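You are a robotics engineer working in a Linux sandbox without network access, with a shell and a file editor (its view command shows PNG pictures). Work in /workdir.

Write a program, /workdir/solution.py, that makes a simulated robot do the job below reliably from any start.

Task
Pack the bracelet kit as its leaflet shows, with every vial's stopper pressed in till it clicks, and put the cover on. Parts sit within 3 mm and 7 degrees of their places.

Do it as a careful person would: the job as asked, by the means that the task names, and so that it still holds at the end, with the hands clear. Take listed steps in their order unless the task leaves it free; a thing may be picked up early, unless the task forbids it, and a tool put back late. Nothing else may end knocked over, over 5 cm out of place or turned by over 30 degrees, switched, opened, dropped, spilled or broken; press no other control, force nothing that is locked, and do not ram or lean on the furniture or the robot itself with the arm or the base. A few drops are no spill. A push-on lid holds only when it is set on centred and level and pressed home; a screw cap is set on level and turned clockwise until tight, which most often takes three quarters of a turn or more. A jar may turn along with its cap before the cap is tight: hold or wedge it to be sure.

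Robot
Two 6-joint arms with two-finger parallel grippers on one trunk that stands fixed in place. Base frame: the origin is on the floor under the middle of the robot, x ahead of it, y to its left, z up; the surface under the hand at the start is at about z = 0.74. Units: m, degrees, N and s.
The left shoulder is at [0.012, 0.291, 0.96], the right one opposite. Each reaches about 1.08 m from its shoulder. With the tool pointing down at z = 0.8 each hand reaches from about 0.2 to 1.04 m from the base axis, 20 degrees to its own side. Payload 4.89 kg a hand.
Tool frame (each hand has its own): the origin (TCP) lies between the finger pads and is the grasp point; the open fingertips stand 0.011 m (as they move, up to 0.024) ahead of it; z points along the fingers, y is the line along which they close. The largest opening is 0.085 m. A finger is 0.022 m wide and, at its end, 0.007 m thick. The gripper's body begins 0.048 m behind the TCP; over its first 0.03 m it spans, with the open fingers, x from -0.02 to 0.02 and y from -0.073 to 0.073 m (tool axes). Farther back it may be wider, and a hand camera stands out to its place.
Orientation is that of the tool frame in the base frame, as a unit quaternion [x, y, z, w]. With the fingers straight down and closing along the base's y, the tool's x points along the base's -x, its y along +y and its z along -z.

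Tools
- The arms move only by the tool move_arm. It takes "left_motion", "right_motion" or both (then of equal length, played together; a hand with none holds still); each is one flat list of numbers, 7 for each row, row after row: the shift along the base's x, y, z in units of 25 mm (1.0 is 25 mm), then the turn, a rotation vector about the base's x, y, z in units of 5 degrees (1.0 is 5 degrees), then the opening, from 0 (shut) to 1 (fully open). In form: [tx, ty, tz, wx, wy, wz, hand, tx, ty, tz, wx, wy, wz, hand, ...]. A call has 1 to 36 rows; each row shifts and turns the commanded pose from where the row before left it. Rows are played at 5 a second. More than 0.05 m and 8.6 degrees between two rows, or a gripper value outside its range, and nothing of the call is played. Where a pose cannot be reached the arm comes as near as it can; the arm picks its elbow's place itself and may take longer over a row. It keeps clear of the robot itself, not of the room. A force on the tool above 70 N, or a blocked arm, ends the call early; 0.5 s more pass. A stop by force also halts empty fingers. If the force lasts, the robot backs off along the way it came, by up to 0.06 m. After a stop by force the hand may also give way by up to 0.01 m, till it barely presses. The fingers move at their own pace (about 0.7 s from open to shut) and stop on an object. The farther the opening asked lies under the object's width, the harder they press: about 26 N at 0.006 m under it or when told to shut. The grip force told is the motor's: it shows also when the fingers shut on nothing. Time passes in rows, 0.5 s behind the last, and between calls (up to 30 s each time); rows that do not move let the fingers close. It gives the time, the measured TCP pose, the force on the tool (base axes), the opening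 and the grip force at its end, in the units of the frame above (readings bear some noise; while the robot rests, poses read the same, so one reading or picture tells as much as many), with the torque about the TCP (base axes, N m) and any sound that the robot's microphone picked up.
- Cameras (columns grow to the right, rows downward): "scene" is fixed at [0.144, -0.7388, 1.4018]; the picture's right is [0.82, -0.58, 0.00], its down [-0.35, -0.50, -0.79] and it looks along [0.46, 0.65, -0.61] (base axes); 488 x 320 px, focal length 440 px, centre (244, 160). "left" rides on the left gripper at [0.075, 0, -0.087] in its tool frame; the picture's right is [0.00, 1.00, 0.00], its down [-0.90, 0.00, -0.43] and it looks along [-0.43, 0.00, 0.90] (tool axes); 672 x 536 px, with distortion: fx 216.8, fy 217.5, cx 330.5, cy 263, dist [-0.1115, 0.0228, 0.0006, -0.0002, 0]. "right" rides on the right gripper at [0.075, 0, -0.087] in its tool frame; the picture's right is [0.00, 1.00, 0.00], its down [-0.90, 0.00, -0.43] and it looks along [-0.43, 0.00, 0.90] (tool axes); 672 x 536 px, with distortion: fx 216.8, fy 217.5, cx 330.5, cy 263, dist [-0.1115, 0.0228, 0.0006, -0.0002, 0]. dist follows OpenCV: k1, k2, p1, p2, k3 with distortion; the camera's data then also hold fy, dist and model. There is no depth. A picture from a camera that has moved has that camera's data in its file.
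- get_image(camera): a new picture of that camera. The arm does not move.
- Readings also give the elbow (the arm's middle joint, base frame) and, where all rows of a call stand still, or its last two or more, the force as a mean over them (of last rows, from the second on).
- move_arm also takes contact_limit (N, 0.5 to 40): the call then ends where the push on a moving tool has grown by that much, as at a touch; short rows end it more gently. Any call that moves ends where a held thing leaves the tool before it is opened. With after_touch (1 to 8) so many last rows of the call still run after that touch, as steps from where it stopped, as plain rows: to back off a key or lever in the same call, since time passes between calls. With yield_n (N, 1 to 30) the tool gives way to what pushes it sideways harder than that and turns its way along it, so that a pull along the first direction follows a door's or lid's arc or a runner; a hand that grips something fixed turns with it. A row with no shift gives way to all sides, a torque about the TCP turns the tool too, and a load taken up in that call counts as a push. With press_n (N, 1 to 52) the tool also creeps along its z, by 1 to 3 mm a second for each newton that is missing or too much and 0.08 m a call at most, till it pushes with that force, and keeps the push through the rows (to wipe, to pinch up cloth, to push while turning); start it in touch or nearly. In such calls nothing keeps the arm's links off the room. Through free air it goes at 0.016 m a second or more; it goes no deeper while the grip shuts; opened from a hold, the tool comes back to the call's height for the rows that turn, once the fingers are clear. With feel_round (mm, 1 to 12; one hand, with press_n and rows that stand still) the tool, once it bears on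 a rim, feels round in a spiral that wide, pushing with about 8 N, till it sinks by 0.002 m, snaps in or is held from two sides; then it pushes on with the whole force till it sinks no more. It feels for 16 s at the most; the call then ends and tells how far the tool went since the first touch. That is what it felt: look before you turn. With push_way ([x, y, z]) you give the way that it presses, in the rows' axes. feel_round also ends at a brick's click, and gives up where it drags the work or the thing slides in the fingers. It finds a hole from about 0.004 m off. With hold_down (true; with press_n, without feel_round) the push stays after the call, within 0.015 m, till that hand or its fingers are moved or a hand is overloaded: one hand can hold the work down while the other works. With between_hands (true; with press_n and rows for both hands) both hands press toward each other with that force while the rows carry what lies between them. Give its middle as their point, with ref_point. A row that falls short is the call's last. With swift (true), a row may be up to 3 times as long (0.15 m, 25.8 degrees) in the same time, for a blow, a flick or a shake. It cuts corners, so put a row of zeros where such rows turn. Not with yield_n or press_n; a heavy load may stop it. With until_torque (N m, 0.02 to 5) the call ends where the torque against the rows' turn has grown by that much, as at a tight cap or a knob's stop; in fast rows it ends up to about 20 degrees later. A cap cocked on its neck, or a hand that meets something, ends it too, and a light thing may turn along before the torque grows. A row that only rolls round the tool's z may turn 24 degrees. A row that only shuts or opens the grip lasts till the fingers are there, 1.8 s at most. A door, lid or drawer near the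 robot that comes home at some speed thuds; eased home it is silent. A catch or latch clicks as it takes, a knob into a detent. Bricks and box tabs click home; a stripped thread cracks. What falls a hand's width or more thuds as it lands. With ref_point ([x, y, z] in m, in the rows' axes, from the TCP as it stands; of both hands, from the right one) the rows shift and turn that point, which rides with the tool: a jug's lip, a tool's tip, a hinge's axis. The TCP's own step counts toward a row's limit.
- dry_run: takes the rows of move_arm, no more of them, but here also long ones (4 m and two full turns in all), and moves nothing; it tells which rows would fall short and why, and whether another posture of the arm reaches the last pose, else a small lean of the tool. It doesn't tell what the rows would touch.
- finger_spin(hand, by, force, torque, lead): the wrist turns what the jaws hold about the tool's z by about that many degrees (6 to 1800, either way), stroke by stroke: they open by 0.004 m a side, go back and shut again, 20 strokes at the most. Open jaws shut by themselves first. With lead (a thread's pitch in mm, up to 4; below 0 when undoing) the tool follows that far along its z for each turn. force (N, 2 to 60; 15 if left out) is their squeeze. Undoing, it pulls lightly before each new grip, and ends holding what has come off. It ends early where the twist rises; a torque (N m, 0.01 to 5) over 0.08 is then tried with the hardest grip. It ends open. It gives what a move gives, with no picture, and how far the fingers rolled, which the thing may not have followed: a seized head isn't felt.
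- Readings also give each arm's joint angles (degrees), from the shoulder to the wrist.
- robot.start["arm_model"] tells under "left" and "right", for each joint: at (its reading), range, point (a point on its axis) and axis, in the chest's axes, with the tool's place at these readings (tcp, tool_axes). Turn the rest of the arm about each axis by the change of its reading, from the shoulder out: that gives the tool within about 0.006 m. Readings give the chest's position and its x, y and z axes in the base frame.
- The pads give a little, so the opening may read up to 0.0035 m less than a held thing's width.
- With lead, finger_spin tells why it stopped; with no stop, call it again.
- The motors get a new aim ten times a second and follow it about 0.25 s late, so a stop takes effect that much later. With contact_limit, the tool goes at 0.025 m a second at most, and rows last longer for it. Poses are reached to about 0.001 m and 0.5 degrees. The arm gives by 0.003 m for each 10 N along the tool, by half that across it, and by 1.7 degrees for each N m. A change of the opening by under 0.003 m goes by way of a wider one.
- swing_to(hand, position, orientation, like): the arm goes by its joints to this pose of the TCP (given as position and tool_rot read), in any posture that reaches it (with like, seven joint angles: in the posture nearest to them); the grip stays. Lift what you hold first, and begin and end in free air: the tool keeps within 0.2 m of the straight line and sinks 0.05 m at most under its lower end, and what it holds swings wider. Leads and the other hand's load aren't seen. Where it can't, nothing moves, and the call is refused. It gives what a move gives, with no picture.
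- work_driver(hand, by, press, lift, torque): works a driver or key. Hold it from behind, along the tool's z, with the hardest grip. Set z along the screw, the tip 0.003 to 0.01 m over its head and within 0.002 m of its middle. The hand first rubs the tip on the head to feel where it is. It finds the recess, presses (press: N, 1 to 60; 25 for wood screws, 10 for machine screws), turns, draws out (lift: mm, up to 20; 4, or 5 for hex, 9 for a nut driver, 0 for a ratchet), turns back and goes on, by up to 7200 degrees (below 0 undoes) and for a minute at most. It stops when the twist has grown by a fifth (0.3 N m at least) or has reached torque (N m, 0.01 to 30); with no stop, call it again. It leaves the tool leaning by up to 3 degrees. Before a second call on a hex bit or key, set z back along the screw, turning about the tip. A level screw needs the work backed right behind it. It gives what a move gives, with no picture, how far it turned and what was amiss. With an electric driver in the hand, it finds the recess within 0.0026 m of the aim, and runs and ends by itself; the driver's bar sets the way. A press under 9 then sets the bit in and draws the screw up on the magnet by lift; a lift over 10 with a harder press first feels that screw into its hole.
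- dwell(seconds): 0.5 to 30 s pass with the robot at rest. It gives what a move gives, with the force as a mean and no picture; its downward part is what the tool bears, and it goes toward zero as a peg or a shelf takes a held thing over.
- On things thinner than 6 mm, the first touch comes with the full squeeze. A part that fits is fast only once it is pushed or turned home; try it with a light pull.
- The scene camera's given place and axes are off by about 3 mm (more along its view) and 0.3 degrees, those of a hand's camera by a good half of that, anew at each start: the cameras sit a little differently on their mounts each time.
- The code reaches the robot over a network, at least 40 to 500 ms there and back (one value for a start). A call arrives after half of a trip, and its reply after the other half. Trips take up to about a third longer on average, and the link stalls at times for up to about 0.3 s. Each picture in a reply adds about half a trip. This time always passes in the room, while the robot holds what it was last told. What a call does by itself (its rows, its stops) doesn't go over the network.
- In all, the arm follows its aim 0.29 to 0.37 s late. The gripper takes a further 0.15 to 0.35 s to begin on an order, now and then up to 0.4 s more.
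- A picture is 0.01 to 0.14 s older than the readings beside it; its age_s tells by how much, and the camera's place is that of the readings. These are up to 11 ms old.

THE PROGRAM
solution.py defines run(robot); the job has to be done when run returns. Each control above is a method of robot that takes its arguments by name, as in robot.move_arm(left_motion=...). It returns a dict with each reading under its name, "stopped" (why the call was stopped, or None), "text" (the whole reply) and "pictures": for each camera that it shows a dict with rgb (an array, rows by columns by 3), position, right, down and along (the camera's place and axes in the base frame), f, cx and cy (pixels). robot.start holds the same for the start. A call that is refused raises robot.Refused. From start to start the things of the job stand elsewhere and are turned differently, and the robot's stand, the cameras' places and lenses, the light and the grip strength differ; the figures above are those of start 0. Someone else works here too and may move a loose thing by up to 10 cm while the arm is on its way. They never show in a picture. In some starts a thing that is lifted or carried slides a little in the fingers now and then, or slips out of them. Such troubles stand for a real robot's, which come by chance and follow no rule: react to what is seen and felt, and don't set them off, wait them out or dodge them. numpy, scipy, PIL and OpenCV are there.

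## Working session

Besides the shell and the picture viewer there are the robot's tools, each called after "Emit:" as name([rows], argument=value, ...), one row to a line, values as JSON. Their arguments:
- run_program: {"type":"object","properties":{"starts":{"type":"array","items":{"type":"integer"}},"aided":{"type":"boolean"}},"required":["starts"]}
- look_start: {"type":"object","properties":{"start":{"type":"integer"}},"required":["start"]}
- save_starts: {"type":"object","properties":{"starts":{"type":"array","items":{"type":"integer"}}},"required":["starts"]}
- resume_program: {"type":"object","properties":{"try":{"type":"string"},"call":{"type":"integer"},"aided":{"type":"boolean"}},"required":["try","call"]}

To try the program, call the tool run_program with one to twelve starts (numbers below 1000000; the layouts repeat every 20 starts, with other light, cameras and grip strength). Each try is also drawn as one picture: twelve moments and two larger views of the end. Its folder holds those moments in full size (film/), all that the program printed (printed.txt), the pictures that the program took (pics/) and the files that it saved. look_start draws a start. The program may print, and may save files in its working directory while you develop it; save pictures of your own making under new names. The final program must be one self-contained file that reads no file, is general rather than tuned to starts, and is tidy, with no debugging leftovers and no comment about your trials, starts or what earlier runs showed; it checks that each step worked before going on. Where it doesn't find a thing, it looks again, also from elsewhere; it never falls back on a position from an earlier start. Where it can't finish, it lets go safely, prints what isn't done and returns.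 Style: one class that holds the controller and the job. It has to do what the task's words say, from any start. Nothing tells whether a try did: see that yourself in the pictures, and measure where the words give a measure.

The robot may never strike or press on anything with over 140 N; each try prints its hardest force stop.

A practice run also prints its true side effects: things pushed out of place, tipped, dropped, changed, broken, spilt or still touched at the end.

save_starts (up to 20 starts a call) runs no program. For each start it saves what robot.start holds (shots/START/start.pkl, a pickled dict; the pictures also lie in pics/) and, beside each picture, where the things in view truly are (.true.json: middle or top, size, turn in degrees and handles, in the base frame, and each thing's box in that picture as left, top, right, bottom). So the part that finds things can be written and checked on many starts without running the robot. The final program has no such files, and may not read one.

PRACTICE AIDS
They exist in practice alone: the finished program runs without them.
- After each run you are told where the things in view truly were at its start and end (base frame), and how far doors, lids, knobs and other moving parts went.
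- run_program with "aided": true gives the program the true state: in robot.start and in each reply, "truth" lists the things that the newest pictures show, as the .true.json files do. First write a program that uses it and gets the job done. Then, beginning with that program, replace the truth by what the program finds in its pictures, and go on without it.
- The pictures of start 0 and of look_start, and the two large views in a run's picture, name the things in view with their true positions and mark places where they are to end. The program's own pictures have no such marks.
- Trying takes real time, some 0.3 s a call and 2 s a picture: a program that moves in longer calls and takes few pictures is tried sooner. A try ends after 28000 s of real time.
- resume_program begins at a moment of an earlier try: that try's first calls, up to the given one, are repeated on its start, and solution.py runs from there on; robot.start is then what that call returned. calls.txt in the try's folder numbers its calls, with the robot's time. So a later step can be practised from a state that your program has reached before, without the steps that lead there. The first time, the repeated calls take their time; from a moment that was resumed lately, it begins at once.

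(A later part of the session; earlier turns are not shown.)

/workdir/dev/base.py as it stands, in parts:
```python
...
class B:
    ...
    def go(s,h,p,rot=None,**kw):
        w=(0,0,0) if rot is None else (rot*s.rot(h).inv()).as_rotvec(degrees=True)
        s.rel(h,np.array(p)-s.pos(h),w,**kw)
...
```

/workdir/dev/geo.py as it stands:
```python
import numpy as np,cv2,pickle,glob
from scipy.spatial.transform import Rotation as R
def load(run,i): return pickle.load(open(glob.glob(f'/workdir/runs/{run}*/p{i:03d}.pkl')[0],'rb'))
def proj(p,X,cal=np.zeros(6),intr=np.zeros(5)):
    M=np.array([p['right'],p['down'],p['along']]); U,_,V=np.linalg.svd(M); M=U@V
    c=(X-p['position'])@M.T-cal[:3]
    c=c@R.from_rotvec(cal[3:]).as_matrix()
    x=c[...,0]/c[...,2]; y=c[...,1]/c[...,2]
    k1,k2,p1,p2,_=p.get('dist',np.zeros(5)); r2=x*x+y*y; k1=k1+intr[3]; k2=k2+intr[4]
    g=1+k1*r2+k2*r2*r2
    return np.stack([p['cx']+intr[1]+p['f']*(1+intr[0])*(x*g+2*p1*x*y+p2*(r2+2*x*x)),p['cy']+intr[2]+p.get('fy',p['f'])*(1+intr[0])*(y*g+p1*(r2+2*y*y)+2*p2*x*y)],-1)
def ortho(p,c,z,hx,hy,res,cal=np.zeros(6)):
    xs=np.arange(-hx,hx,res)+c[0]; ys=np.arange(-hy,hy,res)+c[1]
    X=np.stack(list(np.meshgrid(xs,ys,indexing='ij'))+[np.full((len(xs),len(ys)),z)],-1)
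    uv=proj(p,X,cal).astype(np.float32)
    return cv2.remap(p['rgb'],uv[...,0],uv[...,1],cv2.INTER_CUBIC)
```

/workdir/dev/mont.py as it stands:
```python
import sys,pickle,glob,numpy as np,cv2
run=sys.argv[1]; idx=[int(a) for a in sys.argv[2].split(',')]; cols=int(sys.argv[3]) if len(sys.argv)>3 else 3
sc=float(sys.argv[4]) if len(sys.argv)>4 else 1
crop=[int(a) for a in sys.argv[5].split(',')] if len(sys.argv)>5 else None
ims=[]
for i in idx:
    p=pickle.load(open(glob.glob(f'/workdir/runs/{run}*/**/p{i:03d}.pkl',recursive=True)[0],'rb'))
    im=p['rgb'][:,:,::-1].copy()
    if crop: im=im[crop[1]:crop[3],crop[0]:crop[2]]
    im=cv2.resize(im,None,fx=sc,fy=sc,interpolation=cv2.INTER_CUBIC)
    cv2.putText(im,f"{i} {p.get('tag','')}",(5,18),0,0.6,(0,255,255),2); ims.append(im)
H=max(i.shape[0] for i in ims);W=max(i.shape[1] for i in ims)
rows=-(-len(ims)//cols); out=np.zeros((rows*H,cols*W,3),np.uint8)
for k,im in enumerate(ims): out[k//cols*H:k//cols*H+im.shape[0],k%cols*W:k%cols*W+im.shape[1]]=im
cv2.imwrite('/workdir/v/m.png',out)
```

```bash
cd /workdir
cat > dev/vis.py <<'EOF'
from types import SimpleNamespace

import cv2
import numpy as np
from scipy.ndimage import gaussian_filter1d, maximum_filter
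from scipy.optimize import least_squares, linear_sum_assignment
from scipy.spatial.transform import Rotation

MM = 0.001
UP = np.array([0.0, 0.0, 1.0])

# The tray, in its own frame: x runs toward the reel holes, y toward the leaflet's back row.
TRAY_HALF = np.array([111, 48]) * MM
BLOCK_HALF = np.array([106, 43]) * MM
TRAY_TOP = 20 * MM
BACK_ROW = ("red", "orange", "yellow", "green")
FRONT_ROW = ("teal", "blue", "purple", "pink")
HOLES = {name: np.array([x, y]) * MM
         for row, y in ((BACK_ROW + ("black",), 21), (FRONT_ROW + ("white",), -21))
         for name, x in zip(row, (-85, -47, -9, 29, 72))}
RING_RADIUS = {name: (20.8 if name in ("black", "white") else 15.8) * MM for name in HOLES}
RING_COLOUR = dict(red=(200, 60, 50), orange=(240, 135, 55), yellow=(235, 200, 65),
                   green=(70, 130, 60), black=(50, 48, 45), teal=(70, 150, 140),
                   blue=(70, 100, 165), purple=(125, 85, 150), pink=(235, 155, 165),
                   white=(235, 235, 228))
WOOD_COLOUR = (195, 155, 110)
COVER_HALF = np.array([110, 47]) * MM
COVER_TOP = 66 * MM


def turn2(angle):
    c, s = np.cos(angle), np.sin(angle)
    return np.array([[c, -s], [s, c]])


def at_height(xy, z):
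    xy = np.asarray(xy, float)
    return np.concatenate([xy, np.full(xy.shape[:-1] + (1,), z)], -1)


def to_base(pose, xy):
    """Points of a flat frame (x, y, angle) in the base frame."""
    return pose[:2] + np.asarray(xy) @ turn2(pose[2]).T


def spokes(n):
    a = np.linspace(0, 2 * np.pi, n, endpoint=False)
    return np.stack([np.cos(a), np.sin(a), 0 * a], -1)


def hand_boxes(opening):
    """Boxes (low and high corner, tool frame) that enclose the gripper at this opening."""
    g = opening / 2
    boxes = [((-0.038, -0.042, -0.075), (0.038, 0.042, -0.062)),
             ((-0.021, -0.074, -0.075), (0.021, 0.074, -0.044))]
    for side in (-1, 1):
        for x, (y0, y1), (z0, z1) in ((0.012, (g, g + 0.009), (0.0, 0.025)),
                                      (0.015, (g, g + 0.018), (-0.018, 0.004)),
                                      (0.021, (g, g + 0.036), (-0.046, -0.014))):
            y0, y1 = sorted((side * y0, side * y1))
            boxes.append(((-x, y0, z0), (x, y1, z1)))
    return np.array(boxes)


def make_view(picture, hand, tcp, tool, opening):
    """A picture with its lens, its reported place, and a mask of what the gripper leaves free."""
    u, _, vt = np.linalg.svd(np.array([picture["right"], picture["down"], picture["along"]]))
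    view = SimpleNamespace(
        hand=hand, tcp=tcp, tool=tool, rgb=np.asarray(picture["rgb"], np.float32),
        reported=(np.array(picture["position"], float), u @ vt),
        focal=np.array([picture["f"], picture.get("fy", picture["f"])], float),
        centre=np.array([picture["cx"], picture["cy"]], float),
        dist=np.array(picture.get("dist", np.zeros(5)), float))
    view.origin, view.axes = view.reported
    blocked = np.zeros(view.rgb.shape[:2], np.uint8)
    grid = np.stack(np.meshgrid(*[np.linspace(0, 1, 4)] * 3), -1).reshape(-1, 3)
    for low, high in hand_boxes(opening):
        pixels = project(view, tcp + tool.apply(low + grid * (high - low)))
        cv2.fillConvexPoly(blocked, cv2.convexHull(np.int32(np.clip(pixels, -3000, 3000))), 1)
    view.free = 1 - cv2.dilate(blocked, np.ones((7, 7), np.uint8))
    view.free[[0, 1, -2, -1]] = view.free[:, [0, 1, -2, -1]] = 0
    return view


def remounted(view, mount):
    """The view with its camera shifted and turned by mount (in the camera's axes)."""
    origin, axes = view.reported
    return SimpleNamespace(**{**vars(view), "origin": origin + mount[:3] @ axes,
                              "axes": Rotation.from_rotvec(mount[3:]).as_matrix().T @ axes})


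def project(view, points):
    c = (points - view.origin) @ view.axes.T
    x, y = (c[..., i] / np.maximum(c[..., 2], 1e-3) for i in (0, 1))
    k1, k2, p1, p2, k3 = view.dist
    r2 = x * x + y * y
    g = 1 + r2 * (k1 + r2 * (k2 + r2 * k3))
    bent = np.stack([x * g + 2 * p1 * x * y + p2 * (r2 + 2 * x * x),
                     y * g + p1 * (r2 + 2 * y * y) + 2 * p2 * x * y], -1)
    return np.clip(view.centre + view.focal * bent, -1e4, 1e4)


def rays(view, pixels):
    (fx, fy), (cx, cy) = view.focal, view.centre
    flat = cv2.undistortPointsIter(np.asarray(pixels, float).reshape(-1, 1, 2),
                                   np.array([[fx, 0, cx], [0, fy, cy], [0, 0, 1]]),
                                   view.dist, None, None, (3, 30, 1e-8))
    return at_height(flat.reshape(-1, 2), 1.0)


def on_plane(view, directions, z):
    """Where rays (in the camera's axes) meet the level plane at z."""
    d = directions @ view.axes
    return view.origin + d * ((z - view.origin[2]) / d[:, 2])[:, None]


def sample(view, points):
    """Colours at a 2-D array of points, and whether each is in plain view."""
    uv = project(view, points).astype(np.float32)
    return (cv2.remap(view.rgb, uv, None, cv2.INTER_LINEAR, borderMode=cv2.BORDER_REPLICATE),
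            cv2.remap(view.free, uv, None, cv2.INTER_NEAREST) > 0)


def level_grid(middle, half, step):
    x, y = (np.arange(-round(h / step), round(h / step) + 1) * step for h in half)
    return np.asarray(middle)[:2] + np.stack(np.meshgrid(x, y, indexing="ij"), -1)


def tone(rgb):
    """Log colour, in which a shadow only adds a constant."""
    return np.log(np.asarray(rgb, np.float32) + 12)


def hue(rgb):
    """Two colour coordinates that do not change with brightness."""
    return tone(rgb) @ np.array([[0.707, 0.408], [-0.707, 0.408], [0, -0.816]], np.float32)


def find_edges(view, points, normals, reach, feature):
    """Along each normal, the steepest fall of the feature: its ray, offset and strength."""
    step = 0.15 * MM
    s = np.arange(-round(reach / step) - 6, round(reach / step) + 7) * step
    line = points[:, None] + normals[:, None] * s[:, None]
    rgb, seen = sample(view, line)
    fall = -gaussian_filter1d(feature(rgb), 2.5, axis=1, order=1)[:, 6:-6] * MM / step
    best = fall.argmax(1)
    rows = np.arange(len(points))
    good = seen[:, 3:-3].all(1) & (best > 0) & (best < fall.shape[1] - 1)
    strength = np.where(good, fall[rows, best], 0)
    return rays(view, project(view, line[rows, best + 6])), s[best + 6], strength


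def tray_pattern(angle, step):
    """The tray's top as seen from above, and its outline."""
    xy = level_grid((0, 0), (0.114, 0.114), step / 2) @ turn2(angle)
    rgb = np.full(xy.shape[:2] + (3,), WOOD_COLOUR, np.float32)
    for name, hole in HOLES.items():
        r = np.linalg.norm(xy - hole, axis=-1)
        rgb[r < RING_RADIUS[name]] = RING_COLOUR[name]
        rgb[r < RING_RADIUS[name] - 3.5 * MM] = np.multiply(WOOD_COLOUR, 0.55)
    inside = (np.abs(xy) < BLOCK_HALF - 2 * MM).all(-1)
    return cv2.GaussianBlur(rgb, (0, 0), 2)[::2, ::2], inside[::2, ::2]


def spot_tray(view, table, middle, half):
    """The best match of the tray's pattern in a region: its pose and its score (up to 1)."""
    def features(rgb):
        return np.dstack([hue(rgb), 0.35 * tone(rgb).mean(-1)])

    step = 2.5 * MM
    grid = level_grid(middle, np.add(half, 0.114), step)
    rgb, seen = sample(view, at_height(grid, table + TRAY_TOP))
    image = features(rgb)
    image = (image - cv2.GaussianBlur(image, (0, 0), 4)) * seen[..., None]
    power = (image ** 2).sum(-1)
    best = (None, 0.0)
    for angle in np.radians(np.arange(-180, 180, 3)):
        rgb, inside = tray_pattern(angle, step)
        pattern = features(rgb)
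        pattern = (pattern - cv2.GaussianBlur(pattern, (0, 0), 4)) * inside[..., None]
        match = cv2.matchTemplate(image, pattern / np.linalg.norm(pattern), cv2.TM_CCORR)
        energy = cv2.matchTemplate(power, np.float32(inside), cv2.TM_CCORR)
        score = match / np.sqrt(np.maximum(energy, 0) + 2)
        i, j = np.unravel_index(score.argmax(), score.shape)
        if score[i, j] > best[1]:
            best = (np.array([*grid[i + len(inside) // 2, j + len(inside) // 2], angle]), score[i, j])
    return best


def ring_edges(view, pose, table, reach, hidden=None):
    """Rays to the outer edges of the coloured rings, with each ray's hole and ring radius."""
    out = spokes(40)
    found = []
    for name, hole in HOLES.items():
        contrast = tone(RING_COLOUR[name]) - tone(WOOD_COLOUR)
        if name not in ("black", "white"):
            contrast -= 0.6 * contrast.mean()
        weights = contrast / (contrast @ contrast)
        points = at_height(to_base(pose, hole), table + TRAY_TOP) + out * RING_RADIUS[name]
        directions, _, strength = find_edges(view, points, out, reach, lambda c: tone(c) @ weights)
        good = strength > 0.1
        if hidden is not None:
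            good &= ~hidden(points)
        found.append(np.c_[directions, np.tile([*hole, RING_RADIUS[name]], (len(out), 1))][good])
    return np.concatenate(found)


def ring_misfit(view, pose, table, edges):
    points = on_plane(view, edges[:, :3], table + TRAY_TOP)[:, :2]
    return (np.linalg.norm(points - to_base(pose, edges[:, 3:5]), axis=1) - edges[:, 5]) / MM


def robust_fit(misfit, start, scale=0.25):
    """Least squares that disregards stray edges; misfits are in millimetres."""
    return least_squares(misfit, start, loss="cauchy", f_scale=scale, x_scale=MM, max_nfev=40)


def fit_tray(view, pose, table, hidden=None, reaches=(4, 2, 1)):
    """The tray's pose refined from a guess, and how many ring edges agree with it."""
    for reach in reaches:
        edges = ring_edges(view, pose, table, reach * MM, hidden)
        if len(edges) < 20:
            return pose, 0
        fit = robust_fit(lambda p: ring_misfit(view, p, table, edges), pose, reach / 4)
        pose = fit.x
    return pose, int((np.abs(fit.fun) < 0.4).sum())
EOF
cat > dev/data.py <<'EOF'
import sys; sys.path.insert(0,'/workdir/dev')
from vis import *
import pickle,glob,time,json
np.set_printoptions(precision=3,suppress=True,linewidth=170)
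def mv(p):
    h=p['cam']; s=p['state']
    v=make_view(p,h,np.array(s[h+'_position']),Rotation.from_quat(s[h+'_tool_rot']),s[h+'_gripper_width']); v.truth=p.get('truth'); return v
def load(run,i): return mv(pickle.load(open(glob.glob(f'/workdir/runs/{run}/p{i:03d}.pkl')[0],'rb')))
def startviews(s):
    d=pickle.load(open(f'/workdir/shots/{s}/start.pkl','rb'))
    return [mv({**d['pictures'][h],'cam':h,'state':d}) for h in('left','right')]
def truth(s): return json.load(open(f'/workdir/shots/{s}/pics/000_scene.true.json'))['things']
EOF
cat > dev/t1.py <<'EOF'
from data import *
ims=[]
for i in (1,9,11,13):
    v=load('004_start0',i); im=v.rgb.copy(); im[v.free==0]+=(60,0,0); ims.append(im)
cv2.imwrite('/workdir/v/m.png',np.vstack([np.hstack(ims[:2]),np.hstack(ims[2:])])[:,:,::-1])
for s in range(20):
    t=[t for t in truth(s) if t['name']=='kit tray'][0]; o=[]
    for v in startviews(s):
        t0=time.time(); p,sc=spot_tray(v,0.74,(0.6,0),(0.25,0.4)); q,n=fit_tray(v,p,0.74)
        o.append((round(float(sc),2),n,((q[:2]-t['centre'][:2])*1000).round(1),round(float(np.degrees(q[2])-t['yaw']),1)))
    print(s,o,round(time.time()-t0,1))
EOF
cd dev; python3 t1.py
```

```text
0 [(0.72, 136, array([-0.4, -0.4]), 0.5), (0.67, 166, array([1.8, 0.8]), -0.1)] 2.4
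1 [(0.71, 190, array([0.5, 0.9]), 0.3), (0.62, 63, array([-0. ,  0.9]), -0.3)] 2.4
2 [(0.69, 211, array([-0.,  0.]), -0.3), (0.7, 131, array([0.2, 0.3]), -0.2)] 2.4
3 [(0.79, 137, array([-2.3, -3. ]), 0.5), (0.7, 151, array([-1.9,  2.2]), 0.4)] 2.4
4 [(0.68, 167, array([-1.9, -3.4]), -0.0), (0.73, 116, array([-2.4, -3.5]), 0.1)] 2.4
5 [(0.68, 178, array([ 0.4, -0.2]), -0.3), (0.64, 174, array([ 2.2, -1.2]), -0.3)] 2.4
6 [(0.66, 134, array([0.3, 0.9]), 0.3), (0.71, 127, array([-1.7, -1.2]), 0.0)] 2.4
7 [(0.68, 169, array([ 1.8, -1.6]), 0.3), (0.72, 85, array([-0.6, -1. ]), 0.3)] 2.4
8 [(0.64, 166, array([-0.3, -1.2]), 0.3), (0.62, 194, array([-1.1, -2.2]), 0.3)] 2.4
9 [(0.72, 210, array([3. , 1.2]), 0.3), (0.68, 141, array([ 1.5, -0.2]), 0.2)] 2.3
10 [(0.58, 174, array([-0.5,  2.3]), 0.4), (0.68, 191, array([-2.6,  0.2]), 0.3)] 2.3
11 [(0.63, 246, array([ 0.3, -1.5]), 0.6), (0.65, 209, array([ 0.1, -0.7]), 0.5)] 2.4
12 [(0.7, 133, array([-2. , -4.7]), 0.1), (0.72, 136, array([-1.1, -0.8]), -0.2)] 2.4
13 [(0.62, 218, array([0.3, 0.6]), -0.6), (0.71, 67, array([3.1, 1. ]), -0.2)] 2.4
14 [(0.69, 89, array([ 0.9, -1.5]), -0.4), (0.74, 133, array([ 1.3, -1. ]), -0.5)] 2.4
15 [(0.62, 51, array([ 0.8, -0.6]), 0.7), (0.7, 68, array([3.2, 0.2]), 0.7)] 2.4
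16 [(0.7, 163, array([-1.8, -1.2]), 0.1), (0.74, 93, array([-3.9, -2. ]), -0.2)] 2.4
17 [(0.63, 226, array([ 0.2, -0.2]), -0.0), (0.69, 148, array([1.4, 3.8]), -0.2)] 2.5
18 [(0.78, 184, array([ 0.3, -0.9]), -0.1), (0.72, 113, array([-0.6, -1.1]), 0.1)] 2.4
19 [(0.64, 208, array([0.9, 0.6]), 0.0), (0.67, 48, array([ 1.2, -0.7]), -0.2)] 2.4[ WARN:0@0.377] global loadsave.cpp:1063 imwrite_ Unsupported depth image for selected encoder is fallbacked to CV_8U.
```

View /workdir/v/m.png

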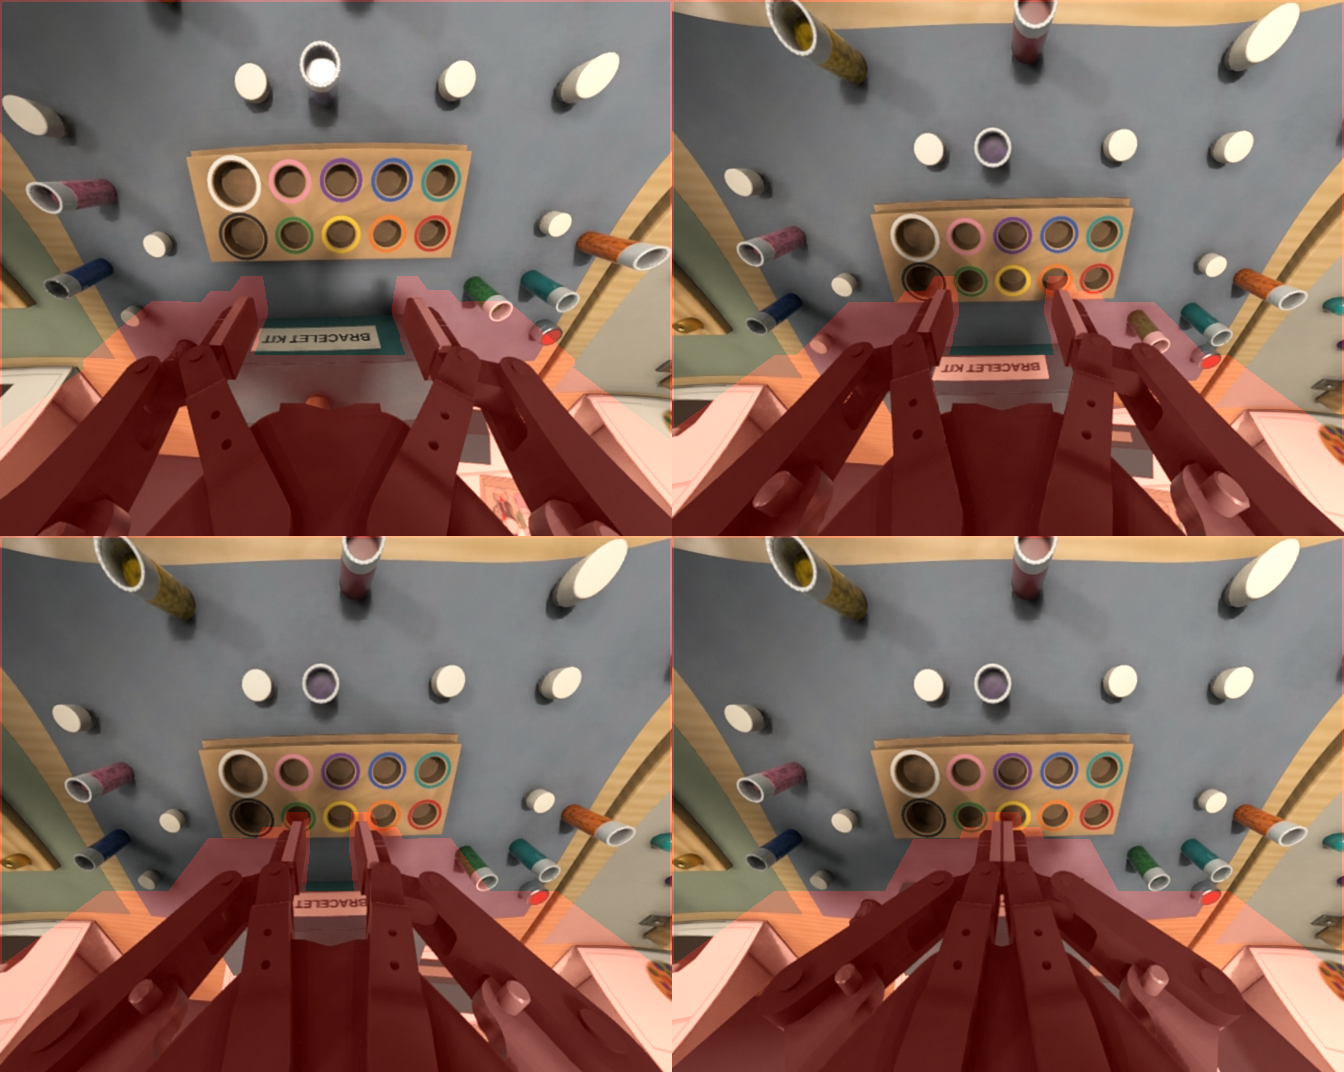

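```bash
cd /workdir/dev; cat > t2.py <<'EOF'
from data import *
def calib(views,pose,table=0.74):
    mount=np.zeros(6)
    poses=[fit_tray(v,pose,table,reaches=(4,2))[0] for v in views]
    for reach in (1.5,1):
        E=[ring_edges(remounted(v,mount),p,table,reach*MM) for v,p in zip(views,poses)]
        def mis(x): return np.concatenate([ring_misfit(remounted(v,x[3:]),x[:3],table,e) for v,e in zip(views,E)]+[x[3:6]/0.003,x[6:]/0.005])
        f=robust_fit(mis,np.r_[pose,mount],1.0); f=robust_fit(mis,f.x)
        pose,mount=f.x[:3],f.x[3:]; poses=[pose]*len(views)
    return pose,mount,f
if __name__=='__main__':
  M={}
  for s in range(10):
    t=[t for t in truth(s) if t['name']=='kit tray'][0]
    for h,o in (('left',0),('right',8)):
        V=[load(f'005_start{s}',o+i) for i in range(8)]
        p0=np.r_[t['centre'][:2],np.radians(t['yaw'])]
        pose,mount,f=calib(V[4:],p0); M[s,h]=mount; M[s,'tray']=pose
        d=np.array([np.r_[(fit_tray(remounted(v,mount),pose,0.74)[0]-pose)*[1000,1000,57.3],fit_tray(remounted(v,mount),pose,0.74)[1]] for v in V[2:]])
        print(s,h,(pose-p0)*[1000,1000,57.3],(mount*[1000,1000,1000,57.3,57.3,57.3]).round(2),round(np.median(np.abs(f.fun)),2),np.abs(d[:2,:3]).max(0).round(2),np.abs(d[2:,:3]).max(0).round(2),d[:,3].astype(int))
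  pickle.dump(M,open('mounts.pkl','wb'))
EOF
python3 t2.py
```

```text
0 left [-0.628 -0.07   0.179] [ 1.29  0.47 -1.87  0.04 -0.08 -0.02] 0.29 [0.32 0.33 0.23] [0.1  0.19 0.05] [267 201 280 279 274 274]
0 right [-1.313  0.822  0.071] [ 0.87 -1.23 -0.81 -0.01 -0.02 -0.16] 0.29 [0.28 0.12 0.05] [0.04 0.24 0.11] [275 212 299 285 298 264]
1 left [-0.183  0.088  0.232] [-0.94  0.23 -1.32  0.02  0.02 -0.12] 0.29 [0.57 0.71 0.09] [0.1  0.21 0.13] [264 216 307 296 284 288]
1 right [0.351 0.587 0.085] [-0.73 -0.71 -1.38 -0.   -0.01  0.13] 0.29 [0.24 0.23 0.04] [0.07 0.06 0.08] [268 230 308 269 286 287]
2 left [-0.128 -0.047 -0.555] [-0.09 -0.13  0.24 -0.03 -0.2   0.08] 0.3 [0.42 0.42 0.17] [0.07 0.17 0.06] [284 218 300 270 285 280]
2 right [-0.999  0.338 -0.591] [ 0.35 -0.85 -0.95  0.13 -0.01  0.11] 0.28 [0.61 0.32 0.17] [0.05 0.07 0.08] [260 194 295 278 283 273]
3 left [-0.281 -0.935  0.269] [ 1.    1.    2.71 -0.02 -0.02  0.07] 0.28 [0.29 0.2  0.12] [0.09 0.14 0.06] [244 207 287 291 278 274]
3 right [-0.946 -1.677  0.438] [ 0.48 -1.23  3.54  0.07  0.11 -0.11] 0.28 [0.61 0.15 0.06] [0.06 0.27 0.13] [259 221 290 273 283 282]
4 left [-0.482 -0.513 -0.084] [-0.22  1.03  2.74 -0.09  0.09  0.2 ] 0.2 [0.12 0.43 0.07] [0.09 0.14 0.04] [265 218 319 309 316 297]
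4 right [-1.377 -0.268 -0.078] [ 1.72  0.94 -0.51  0.04  0.06  0.15] 0.29 [0.28 0.11 0.05] [0.09 0.18 0.09] [269 223 305 291 286 279]
5 left [-0.038  0.92  -0.296] [-0.61 -0.3   2.42  0.11 -0.02 -0.03] 0.27 [0.21 0.41 0.12] [0.06 0.12 0.07] [291 235 298 285 297 297]
5 right [ 0.442  2.001 -0.327] [ 0.6  -0.61 -3.6   0.01  0.09  0.  ] 0.25 [0.45 0.2  0.09] [0.14 0.08 0.07] [274 206 320 295 285 316]
6 left [-0.292 -0.259  0.121] [-0.51 -0.7  -1.78 -0.19 -0.01 -0.14] 0.29 [0.8  0.38 0.1 ] [0.06 0.24 0.07] [245 237 312 283 295 281]
6 right [-0.854  0.104 -0.21 ] [ 0.55 -1.42 -1.32 -0.23 -0.01  0.28] 0.3 [0.1  0.42 0.09] [0.1  0.14 0.09] [257 214 294 264 268 265]
7 left [ 0.5   -0.464  0.022] [-0.85 -1.23  1.33  0.11  0.    0.35] 0.29 [0.41 0.21 0.18] [0.04 0.18 0.07] [296 225 294 271 280 279]
7 right [-0.035 -1.266  0.118] [-0.35  0.22 -2.4   0.03 -0.12  0.26] 0.3 [0.26 0.46 0.11] [0.1  0.21 0.1 ] [261 217 286 270 267 256]
8 left [-0.68  -0.271  0.332] [-0.26 -1.13  2.56  0.17 -0.13 -0.09] 0.27 [0.71 0.34 0.11] [0.09 0.07 0.12] [249 226 248 255 244 268]
8 right [-1.359  0.504  0.462] [ 2.48  1.22  2.55  0.43  0.21 -0.08] 0.29 [0.63 0.12 0.04] [0.11 0.1  0.16] [261 216 262 244 256 274]
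9 left [0.492 0.382 0.002] [-0.23 -0.14 -1.42  0.15 -0.14  0.11] 0.29 [0.2  0.35 0.22] [0.23 0.11 0.24] [248 199 270 272 278 253]
9 right [ 1.07   0.086 -0.025] [-0.   -0.66 -0.83  0.01 -0.15  0.29] 0.29 [0.43 0.28 0.11] [0.11 0.14 0.04] [274 210 302 278 283 281]
```

```bash
cd /workdir/dev; cat >> vis.py <<'EOF'


# The round parts: radius, height, and the radius of what marks their top.
KINDS = {"vial": SimpleNamespace(radius=11 * MM, height=46 * MM, mark=11 * MM),
         "stopper": SimpleNamespace(radius=11 * MM, height=17 * MM, mark=11 * MM),
         "white": SimpleNamespace(radius=16 * MM, height=30 * MM, mark=16 * MM),
         "black": SimpleNamespace(radius=16 * MM, height=30 * MM, mark=16 * MM),
         "tin": SimpleNamespace(radius=15 * MM, height=17 * MM, mark=12 * MM)}


def top_feature(kind, rgb):
    """A picture in which the top of this kind of part is brighter than what is round it."""
    if kind == "tin":
        t = tone(rgb)
        return t[..., 0] - t[..., 1]
    if kind == "black":
        return -tone(rgb.max(-1))
    return tone(rgb.min(-1))


def top_scores(view, kind, grid, z, step):
    """How much each place of a level grid looks like the top of a part, and if it is in view."""
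    rgb, seen = sample(view, at_height(grid, z))
    image = cv2.GaussianBlur(top_feature(kind, rgb), (0, 0), 0.7)
    gx, gy = (g * MM / step for g in np.gradient(image))
    size = np.hypot(gx, gy) + 0.04
    radius = KINDS[kind].mark
    offsets = level_grid((0, 0), (radius + 4 * MM,) * 2, step)
    r = np.linalg.norm(offsets, axis=-1) + 1e-9

    def inward(at):
        band = np.exp(-0.5 * ((r - at) / (0.8 * MM)) ** 2)
        kernel = np.float32(offsets * (band / band.sum() / r)[..., None])
        return -sum(cv2.filter2D(g / size, -1, kernel[..., i]) for i, g in enumerate((gx, gy)))

    if kind == "vial":
        score = np.minimum(inward(radius + 0.5 * MM), -inward(radius - 2.8 * MM) + 0.1)
    else:
        inner = np.float32(r < radius - 3.5 * MM)
        rough = cv2.filter2D(1 - 0.04 / size, -1, inner / inner.sum())
        score = inward(radius) - 0.8 * np.maximum(rough - 0.2, 0)
    whole = cv2.erode(np.uint8(seen), np.uint8(r < radius + MM)) > 0
    return score, whole


def find_parts(views, table, middle, half, step=1.25 * MM):
    """Places where the top of a part shows at its height in the views that see it."""
    grid = level_grid(middle, half, step)
    found = []
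    for kind, shape in KINDS.items():
        total, weight = np.zeros(grid.shape[:2]), np.zeros(grid.shape[:2])
        for view in views:
            z = table + shape.height
            score, whole = top_scores(view, kind, grid, z, step)
            slant = np.linalg.norm(grid - view.origin[:2], axis=-1) / (view.origin[2] - z)
            w = whole / (1 + slant ** 2) ** 2
            total += w * score
            weight += w
        score = total / (weight + 0.15)
        for i, j in np.argwhere((score == maximum_filter(score, 15)) & (score > 0.2)):
            found.append(SimpleNamespace(kind=kind, xy=grid[i, j], score=score[i, j]))
    return sorted(found, key=lambda part: -part.score)
EOF
cat > t3.py <<'EOF'
from data import *
M=pickle.load(open('mounts.pkl','rb'))
N={'vial':8,'stopper':8,'white':1,'black':1,'tin':1}
for s in range(10):
    V=[remounted(load(f'005_start{s}',i),M[s,'left' if i<8 else 'right']) for i in (0,1,2,3,8,9,10,11)]
    t0=time.time(); F=find_parts(V,0.74,M[s,'tray'][:2],(0.3,0.45)); T=M[s,'tray']
    F=[f for f in F if (np.abs((f.xy-T[:2])@turn2(T[2]))>TRAY_HALF).any()]
    tr=truth(s); err=max(min(np.linalg.norm(f.xy-t['centre'][:2]) for f in F if f.kind in t['name']and f.score>.3) for t in tr if 'kit' not in t['name'])
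    print(s,round(time.time()-t0,1),round(err*1000,1),' | '.join(k+' '+' '.join('%.2f'%f.score for f in [f for f in F if f.kind==k][max(0,n-2):n+2]) for k,n in N.items()))
    if s in(3,6):
        g=level_grid(T[:2],(0.3,0.45),0.001); im=np.nanmedian([np.where(b[...,None],a,np.nan) for a,b in [sample(v,at_height(g,0.757)) for v in V]],0); im=np.nan_to_num(im).astype(np.uint8)
        for f in F:
            if f.score<.3: continue
            p=((f.xy-g[0,0])*1000).astype(int)[::-1]; cv2.circle(im,p,14,(255,0,0),1); cv2.putText(im,f'{f.kind[0]}{f.score*100:.0f}',p+[12,{'v':-10,'s':0,'w':10,'b':20,'t':-20}[f.kind[0]]],0,.45,(255,255,0),1)
        cv2.imwrite(f'/workdir/v/f{s}.png',im[:,:,::-1])
cv2.imwrite('/workdir/v/m.png',np.vstack([cv2.imread(f'/workdir/v/f{s}.png') for s in (3,6)]))
EOF
python3 -W ignore t3.py
```

```text
0 4.6 3.4 vial 0.49 0.45 | stopper 0.72 0.71 0.36 0.33 | white 0.71 0.30 0.27 | black 0.39 0.35 0.28 | tin 0.65 0.27 0.23
1 4.1 3.9 vial 0.53 0.49 | stopper 0.71 0.69 0.35 0.28 | white 0.71 0.31 0.27 | black 0.37 0.35 0.28 | tin 0.68 0.23 0.23
2 4.2 3.1 vial 0.48 0.46 | stopper 0.70 0.67 0.34 0.31 | white 0.72 0.31 0.27 | black 0.54 0.41 0.27 | tin 0.70 0.28 0.22
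3 4.9 2.4 vial 0.47 0.45 | stopper 0.66 0.57 0.30 0.29 | white 0.68 0.27 0.26 | black 0.46 0.42 0.30 | tin 0.63 0.25 0.24
4 5.1 3.5 vial 0.48 0.48 | stopper 0.75 0.69 0.32 0.28 | white 0.73 0.30 0.28 | black 0.49 0.29 0.28 | tin 0.64 0.28 0.28
5 4.0 428.9 vial 0.49 0.49 | stopper 0.70 0.68 0.34 0.28 | white 0.72 0.28 0.24 | black 0.32 0.30 0.23 | tin 0.68 0.24 0.23
6 4.5 2.4 vial 0.48 0.36 | stopper 0.70 0.70 0.30 0.27 | white 0.65 0.31 0.28 | black 0.37 0.34 0.30 | tin 0.55 0.25 0.24
7 5.1 426.3 vial 0.50 0.47 | stopper 0.69 0.66 0.31 0.31 | white 0.71 0.29 0.28 | black 0.34 0.33 0.27 | tin 0.68 0.22 0.22Traceback (most recent call last):
  File "/workdir/dev/t3.py", line 8, in <module>
    tr=truth(s); err=max(min(np.linalg.norm(f.xy-t['centre'][:2]) for f in F if f.kind in t['name']and f.score>.3) for t in tr if 'kit' not in t['name'])
                     ~~~^^^^^^^^^^^^^^^^^^^^^^^^^^^^^^^^^^^^^^^^^^^^^^^^^^^^^^^^^^^^^^^^^^^^^^^^^^^^^^^^^^^^^^^^^^^^^^^^^^^^^^^^^^^^^^^^^^^^^^^^^^^^^^^^^
  File "/workdir/dev/t3.py", line 8, in <genexpr>
    tr=truth(s); err=max(min(np.linalg.norm(f.xy-t['centre'][:2]) for f in F if f.kind in t['name']and f.score>.3) for t in tr if 'kit' not in t['name'])
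                         ~~~^^^^^^^^^^^^^^^^^^^^^^^^^^^^^^^^^^^^^^^^^^^^^^^^^^^^^^^^^^^^^^^^^^^^^^^^^^^^^^^^^^^^^^
ValueError: min() iterable argument is empty
```

View /workdir/v/m.png

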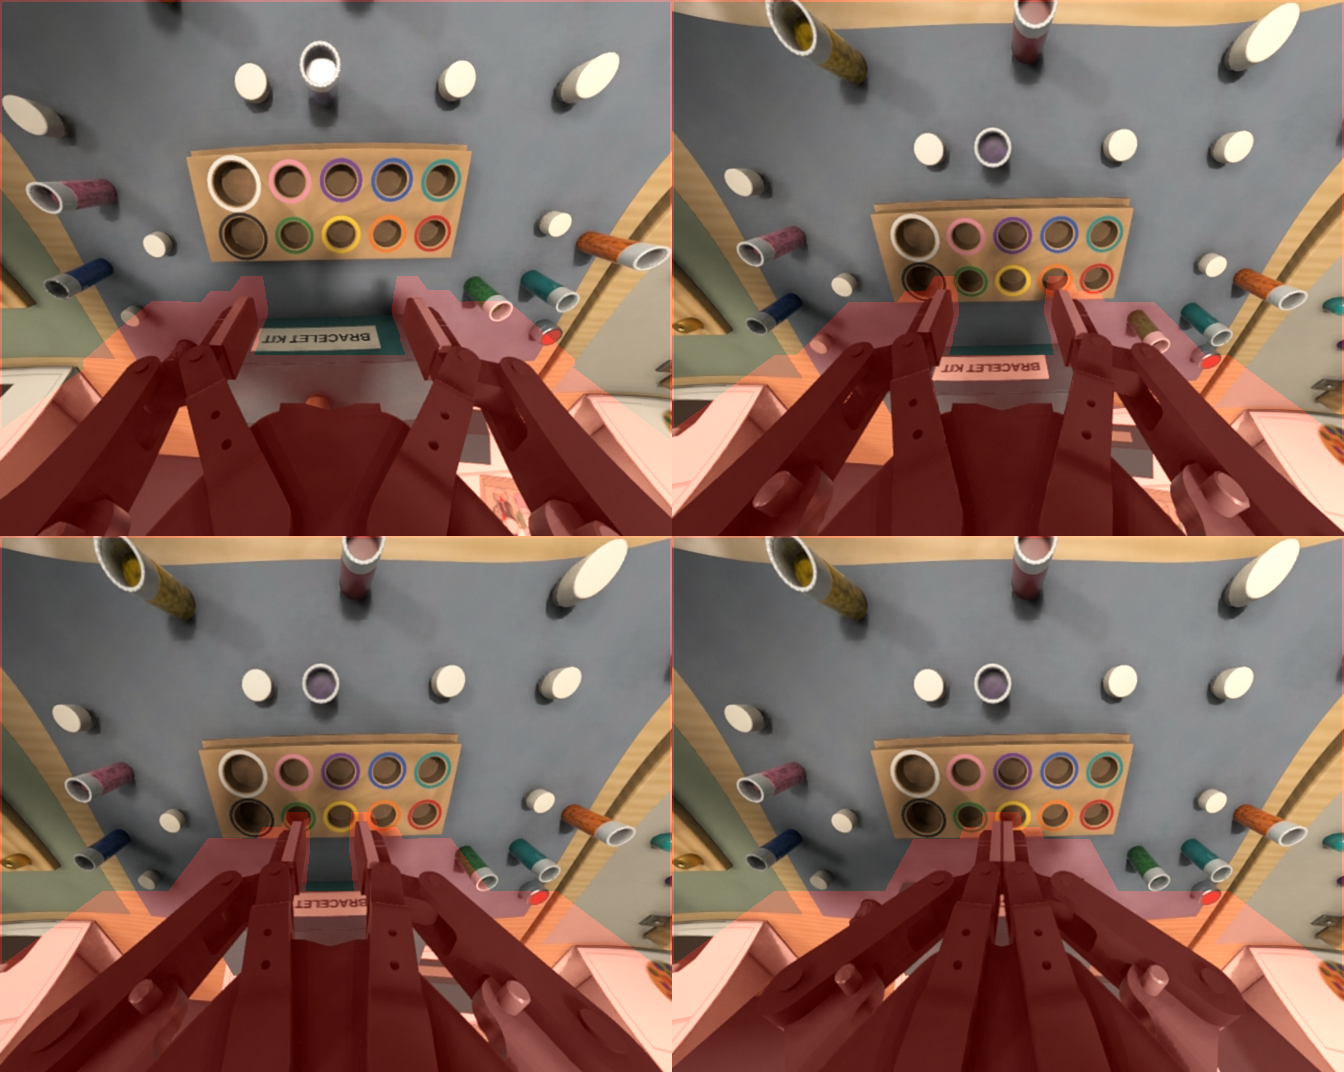

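```bash
cd /workdir/dev; cat > t4.py <<'EOF'
from data import *
M=pickle.load(open('mounts.pkl','rb'))
rows=[]
for s in range(10):
    V=[remounted(load(f'005_start{s}',i),M[s,'left' if i<8 else 'right']) for i in (0,1,2,3,8,9,10,11)]
    c=[t for t in truth(s) if 'black' in t['name']][0]['centre']
    g=level_grid(c,(0.035,0.035),0.0007); r=[]
    for v in V:
        a,b=sample(v,at_height(g,0.77)); a[~b]*=0.3; r.append(a)
    rows.append(np.hstack(r))
cv2.imwrite('/workdir/v/m.png',np.vstack(rows)[:,:,::-1].astype(np.uint8))
EOF
python3 t4.py
```

```text
(no output)
```

View /workdir/v/m.png

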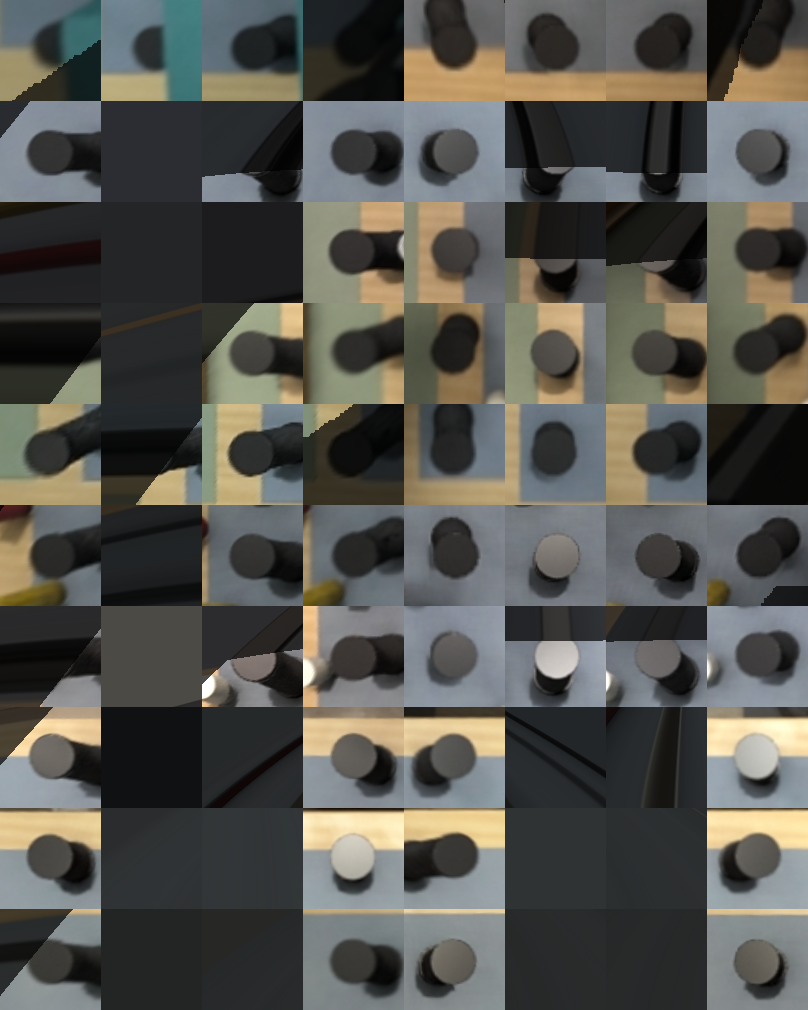

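```bash
cd /workdir/dev; python3 - <<'EOF'
s=open('vis.py').read()
i=s.index('def top_feature')
s=s[:i]+'''def top_feature(kind, rgb):
    """A picture in which the top of a pale part, or the tin's red, stands out as brighter."""
    if kind == "tin":
        return tone(rgb[..., 0]) - tone(rgb[..., 1])
    return tone(rgb.min(-1))


def top_scores(kind, rgb, step):
    """How much each place of a picture rectified at a part's height looks like its top."""
    radius = KINDS[kind].mark
    offsets = level_grid((0, 0), (radius + 4 * MM,) * 2, step)
    r = np.linalg.norm(offsets, axis=-1) + 1e-9
    nx, ny = offsets[..., 0] / r, offsets[..., 1] / r

    def mean_over(image, area, weight=1.0):
        return cv2.filter2D(image, -1, np.float32(area / area.sum() * weight))

    def band(at):
        return np.exp(-0.5 * ((r - at) / (0.8 * MM)) ** 2)

    # The black reel's glossy top may look darker or paler than what is round it.
    image = tone(rgb) if kind == "black" else top_feature(kind, rgb)[..., None]
    image = cv2.GaussianBlur(image, (0, 0), 0.7).reshape(image.shape)
    gx, gy = (g * np.float32(MM / step) for g in np.gradient(image, axis=(0, 1)))
    size = np.sqrt((gx * gx + gy * gy).mean(-1)) + 0.04
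    rough = 0.8 * np.maximum(mean_over(1 - 0.04 / size, r < radius - 3.5 * MM) - 0.2, 0)
    if kind == "black":
        power = (size - 0.04) ** 2 + 0.02 ** 2
        return (mean_over((gx * gx - gy * gy).mean(-1) / power, band(radius), nx * nx - ny * ny)
                + mean_over((2 * gx * gy).mean(-1) / power, band(radius), 2 * nx * ny) - rough)

    def falling(at):
        return -(mean_over(gx[..., 0] / size, band(at), nx) + mean_over(gy[..., 0] / size, band(at), ny))

    if kind == "vial":
        return 1.3 * np.minimum(falling(radius + 0.5 * MM), 0.1 - falling(radius - 2.8 * MM))
    return falling(radius) - rough


def find_parts(views, table, middle, half, kinds=tuple(KINDS), step=1.25 * MM):
    """Places where the top of a part shows at its height in the views that see it, best first."""
    grid = level_grid(middle, half, step)
    found = []
    for kind in kinds:
        z = table + KINDS[kind].height
        disc = np.linalg.norm(level_grid((0, 0), (KINDS[kind].mark + MM,) * 2, step), axis=-1)
        disc = np.uint8(disc <= KINDS[kind].mark + MM)
        total, weight = np.zeros((2,) + grid.shape[:2])
        darkest = np.ones(grid.shape[:2])
        for view in views:
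            rgb, seen = sample(view, at_height(grid, z))
            whole = cv2.erode(np.uint8(seen), disc) > 0
            slant = np.linalg.norm(grid - view.origin[:2], axis=-1) / (view.origin[2] - z)
            w = whole / (1 + slant ** 2) ** 2
            total += w * top_scores(kind, rgb, step)
            weight += w
            darkest = np.minimum(darkest, np.where(whole, cv2.blur(rgb.max(-1), (7, 7)) / 255, 1))
        score = total / (weight + 0.1)
        if kind == "black" and len(views) > 1:
            score -= 2 * np.maximum(darkest - 0.45, 0)
        peaks = (score == maximum_filter(score, int(0.02 / step))) & (score > 0.25)
        found += [SimpleNamespace(kind=kind, xy=grid[i, j], score=score[i, j])
                  for i, j in np.argwhere(peaks)]
    kept = []
    for part in sorted(found, key=lambda p: -p.score):
        if all(np.linalg.norm(part.xy - other.xy) > 0.018 for other in kept):
            kept.append(part)
    return kept


def vial_hue(views, xy, foot):
    """The colour of the beads, from the side of the vial that each view sees, against grey."""
    hues = []
    for view in views:
        toward = view.origin[:2] - xy
        slant = np.linalg.norm(toward) / (view.origin[2] - foot - 0.02)
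        if not 0.3 < slant < 1.6:
            continue
        a = np.arctan2(toward[1], toward[0]) + np.radians(np.linspace(-45, 45, 7))
        side = xy + 10.5 * MM * np.stack([np.cos(a), np.sin(a)], -1)
        rgb, seen = sample(view, np.stack([at_height(side, foot + h * MM) for h in range(10, 28, 2)]))
        if seen.mean() > 0.8:
            hues.append(np.median(hue(rgb[seen]), 0) - view.cast)
    return np.median(hues, 0) if hues else None
'''
open('vis.py','w').write(s)
EOF
cat > t3.py <<'EOF'
from data import *
M=pickle.load(open('mounts.pkl','rb'))
N={'vial':8,'stopper':8,'white':1,'black':1,'tin':1}
H={}
for s in range(10):
    V=[remounted(load(f'005_start{s}',i),M[s,'left' if i<8 else 'right']) for i in (0,1,2,3,8,9,10,11)]
    t0=time.time(); F=find_parts(V,0.74,M[s,'tray'][:2],(0.3,0.45)); T=M[s,'tray']
    F=[f for f in F if (np.abs((f.xy-T[:2])@turn2(T[2]))>TRAY_HALF).any()]
    tr=truth(s); err=max(min([np.linalg.norm(f.xy-t['centre'][:2]) for f in F if f.kind in t['name']and f.score>.4]+[1]) for t in tr if 'kit' not in t['name'])
    print(s,round(time.time()-t0,1),round(err*1000,1),' | '.join(k+' '+' '.join('%.2f'%f.score for f in [f for f in F if f.kind==k][max(0,n-2):n+2]) for k,n in N.items()))
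    for h,o in((0,4),(4,12)):
        v=remounted(load(f'005_start{s}',o+1),M[s,'left' if h==0 else 'right'])
        rgb,seen=sample(v,(at_height(to_base(T,HOLES['white']),0.76)+spokes(30)*0.0193)[None]); wood,_=sample(v,at_height(to_base(T,np.c_[np.linspace(-.09,.04,30),np.zeros(30)]),0.76)[None])
        print('     white',np.median(rgb[0],0),np.median(hue(rgb[0]),0),'wood',np.median(wood[0],0),np.median(hue(wood[0]),0))
        for v in V[h:h+4]: v.cast=np.median(hue(wood[0]),0)-hue(WOOD_COLOUR)
    for t in tr:
        if 'bead' in t['name']:
            for v in V:
                x=vial_hue([v],np.array(t['centre'][:2]),0.74)
                if x is not None: H.setdefault(t['name'].split()[0],[]).append(np.r_[x,0])
            H[t['name'].split()[0]].append(np.r_[vial_hue(V,np.array(t['centre'][:2]),0.74),1])
im=np.full((800,800,3),255,np.uint8)
for k,v in H.items():
    v=np.array(v); print(k,v[v[:,2]==1,:2].mean(0),v[v[:,2]==1,:2].std(0))
    for x in v: cv2.circle(im,np.int32(400+x[:2]*300),5 if x[2] else 2,RING_COLOUR[k][::-1],-1)
cv2.circle(im,(400,400),4,(0,0,0),-1);cv2.imwrite('/workdir/v/m.png',im)
EOF
python3 -W ignore t3.py
```

```text
0 6.7 2.5 vial 0.65 0.59 | stopper 0.74 0.72 0.39 0.34 | white 0.73 0.32 0.29 | black 0.65 0.33 | tin 0.67
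     white [200.567 205.662 194.124] [-0.015  0.036] wood [157.182 136.198  98.085] [0.091 0.298]
     white [254.404 235.738 211.87 ] [0.052 0.113] wood [201.734 152.248 100.627] [0.187 0.415]
1 6.3 1.5 vial 0.71 0.65 | stopper 0.73 0.71 0.36 0.29 | white 0.73 0.32 0.27 | black 0.75 0.32 0.28 | tin 0.70
     white [254.124 246.233 233.623] [0.021 0.052] wood [202.094 162.678 117.965] [0.142 0.322]
     white [255.  255.  247.5] [0.    0.023] wood [208.213 168.234 122.505] [0.141 0.321]
2 7.0 3.1 vial 0.64 0.61 | stopper 0.72 0.68 0.36 0.31 | white 0.73 0.32 0.29 | black 0.71 0.35 0.27 | tin 0.71
     white [253.292 241.053 224.045] [0.032 0.077] wood [214.719 165.323 118.266] [0.173 0.356]
     white [224.66  207.041 192.384] [0.055 0.088] wood [174.812 134.926  93.757] [0.172 0.366]
3 7.3 2.4 vial 0.63 0.60 | stopper 0.68 0.58 0.31 0.30 | white 0.69 0.27 0.25 | black 0.75 0.43 0.26 | tin 0.64 0.25
     white [252.642 240.412 219.424] [0.031 0.09 ] wood [195.458 155.438 106.247] [0.153 0.369]
     white [255.    247.168 225.682] [0.021 0.081] wood [201.712 158.139 108.607] [0.162 0.378]
4 7.3 2.7 vial 0.64 0.64 | stopper 0.76 0.71 0.34 0.29 | white 0.75 0.32 0.29 | black 0.74 0.28 0.26 | tin 0.65
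     white [252.233 250.872 235.199] [0.003 0.052] wood [192.473 162.703 115.6  ] [0.113 0.318]
     white [230.883 225.66  215.072] [0.014 0.047] wood [173.156 142.967 102.815] [0.127 0.32 ]
5 6.9 1.6 vial 0.65 0.65 | stopper 0.72 0.71 0.37 0.29 | white 0.74 0.29 | black 0.68 0.34 0.28 | tin 0.69
     white [241.155 231.709 211.07 ] [0.026 0.086] wood [188.39  151.844 105.58 ] [0.139 0.351]
     white [234.511 223.552 209.235] [0.034 0.071] wood [178.999 140.041  97.6  ] [0.16  0.362]
6 6.2 2.4 vial 0.64 0.48 | stopper 0.72 0.71 0.33 0.29 | white 0.67 0.33 0.30 | black 0.71 0.30 | tin 0.56 0.26
     white [254.873 250.173 229.   ] [0.013 0.076] wood [219.776 165.734 113.963] [0.187 0.389]
     white [255.    254.813 248.062] [0.    0.021] wood [229.438 182.867 132.714] [0.152 0.333]
7 6.6 1.5 vial 0.66 0.64 | stopper 0.70 0.68 0.33 0.31 | white 0.73 0.32 0.25 | black 0.72 0.35 0.29 | tin 0.69
     white [252.773 243.466 229.777] [0.024 0.06 ] wood [202.385 162.195 113.332] [0.15  0.353]
     white [252.498 249.456 238.465] [0.008 0.039] wood [205.612 168.227 119.336] [0.134 0.338]
8 6.2 1000 vial 0.65 0.64 | stopper 0.70 0.70 0.34 0.32 | white 0.29 0.29 0.27 | black 0.78 0.72 0.33 | tin 0.72
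     white [254.695 250.792 230.091] [0.011 0.074] wood [245.647 200.106 140.571] [0.138 0.351]
     white [253.172 244.811 228.629] [0.022 0.066] wood [225.912 184.429 128.331] [0.138 0.35 ]
9 6.2 94.5 vial 0.61 0.32 | stopper 0.69 0.58 0.32 0.29 | white 0.72 0.32 0.25 | black 0.77 0.33 | tin 0.66
     white [252.332 242.68  225.262] [0.027 0.073] wood [212.685 170.509 115.208] [0.148 0.379]
     white [232.577 222.531 208.797] [0.029 0.066] wood [194.907 153.907 103.531] [0.156 0.385]
red [0.425 0.25 ] [0.061 0.108]
orange [0.271 0.4  ] [0.201 0.221]
yellow [0.103 0.537] [0.041 0.171]
green [-0.267  0.057] [0.057 0.035]
teal [-0.326 -0.214] [0.076 0.038]
blue [-0.151 -0.359] [0.054 0.085]
purple [ 0.099 -0.243] [0.019 0.03 ]
pink [0.256 0.069] [0.021 0.049]
```

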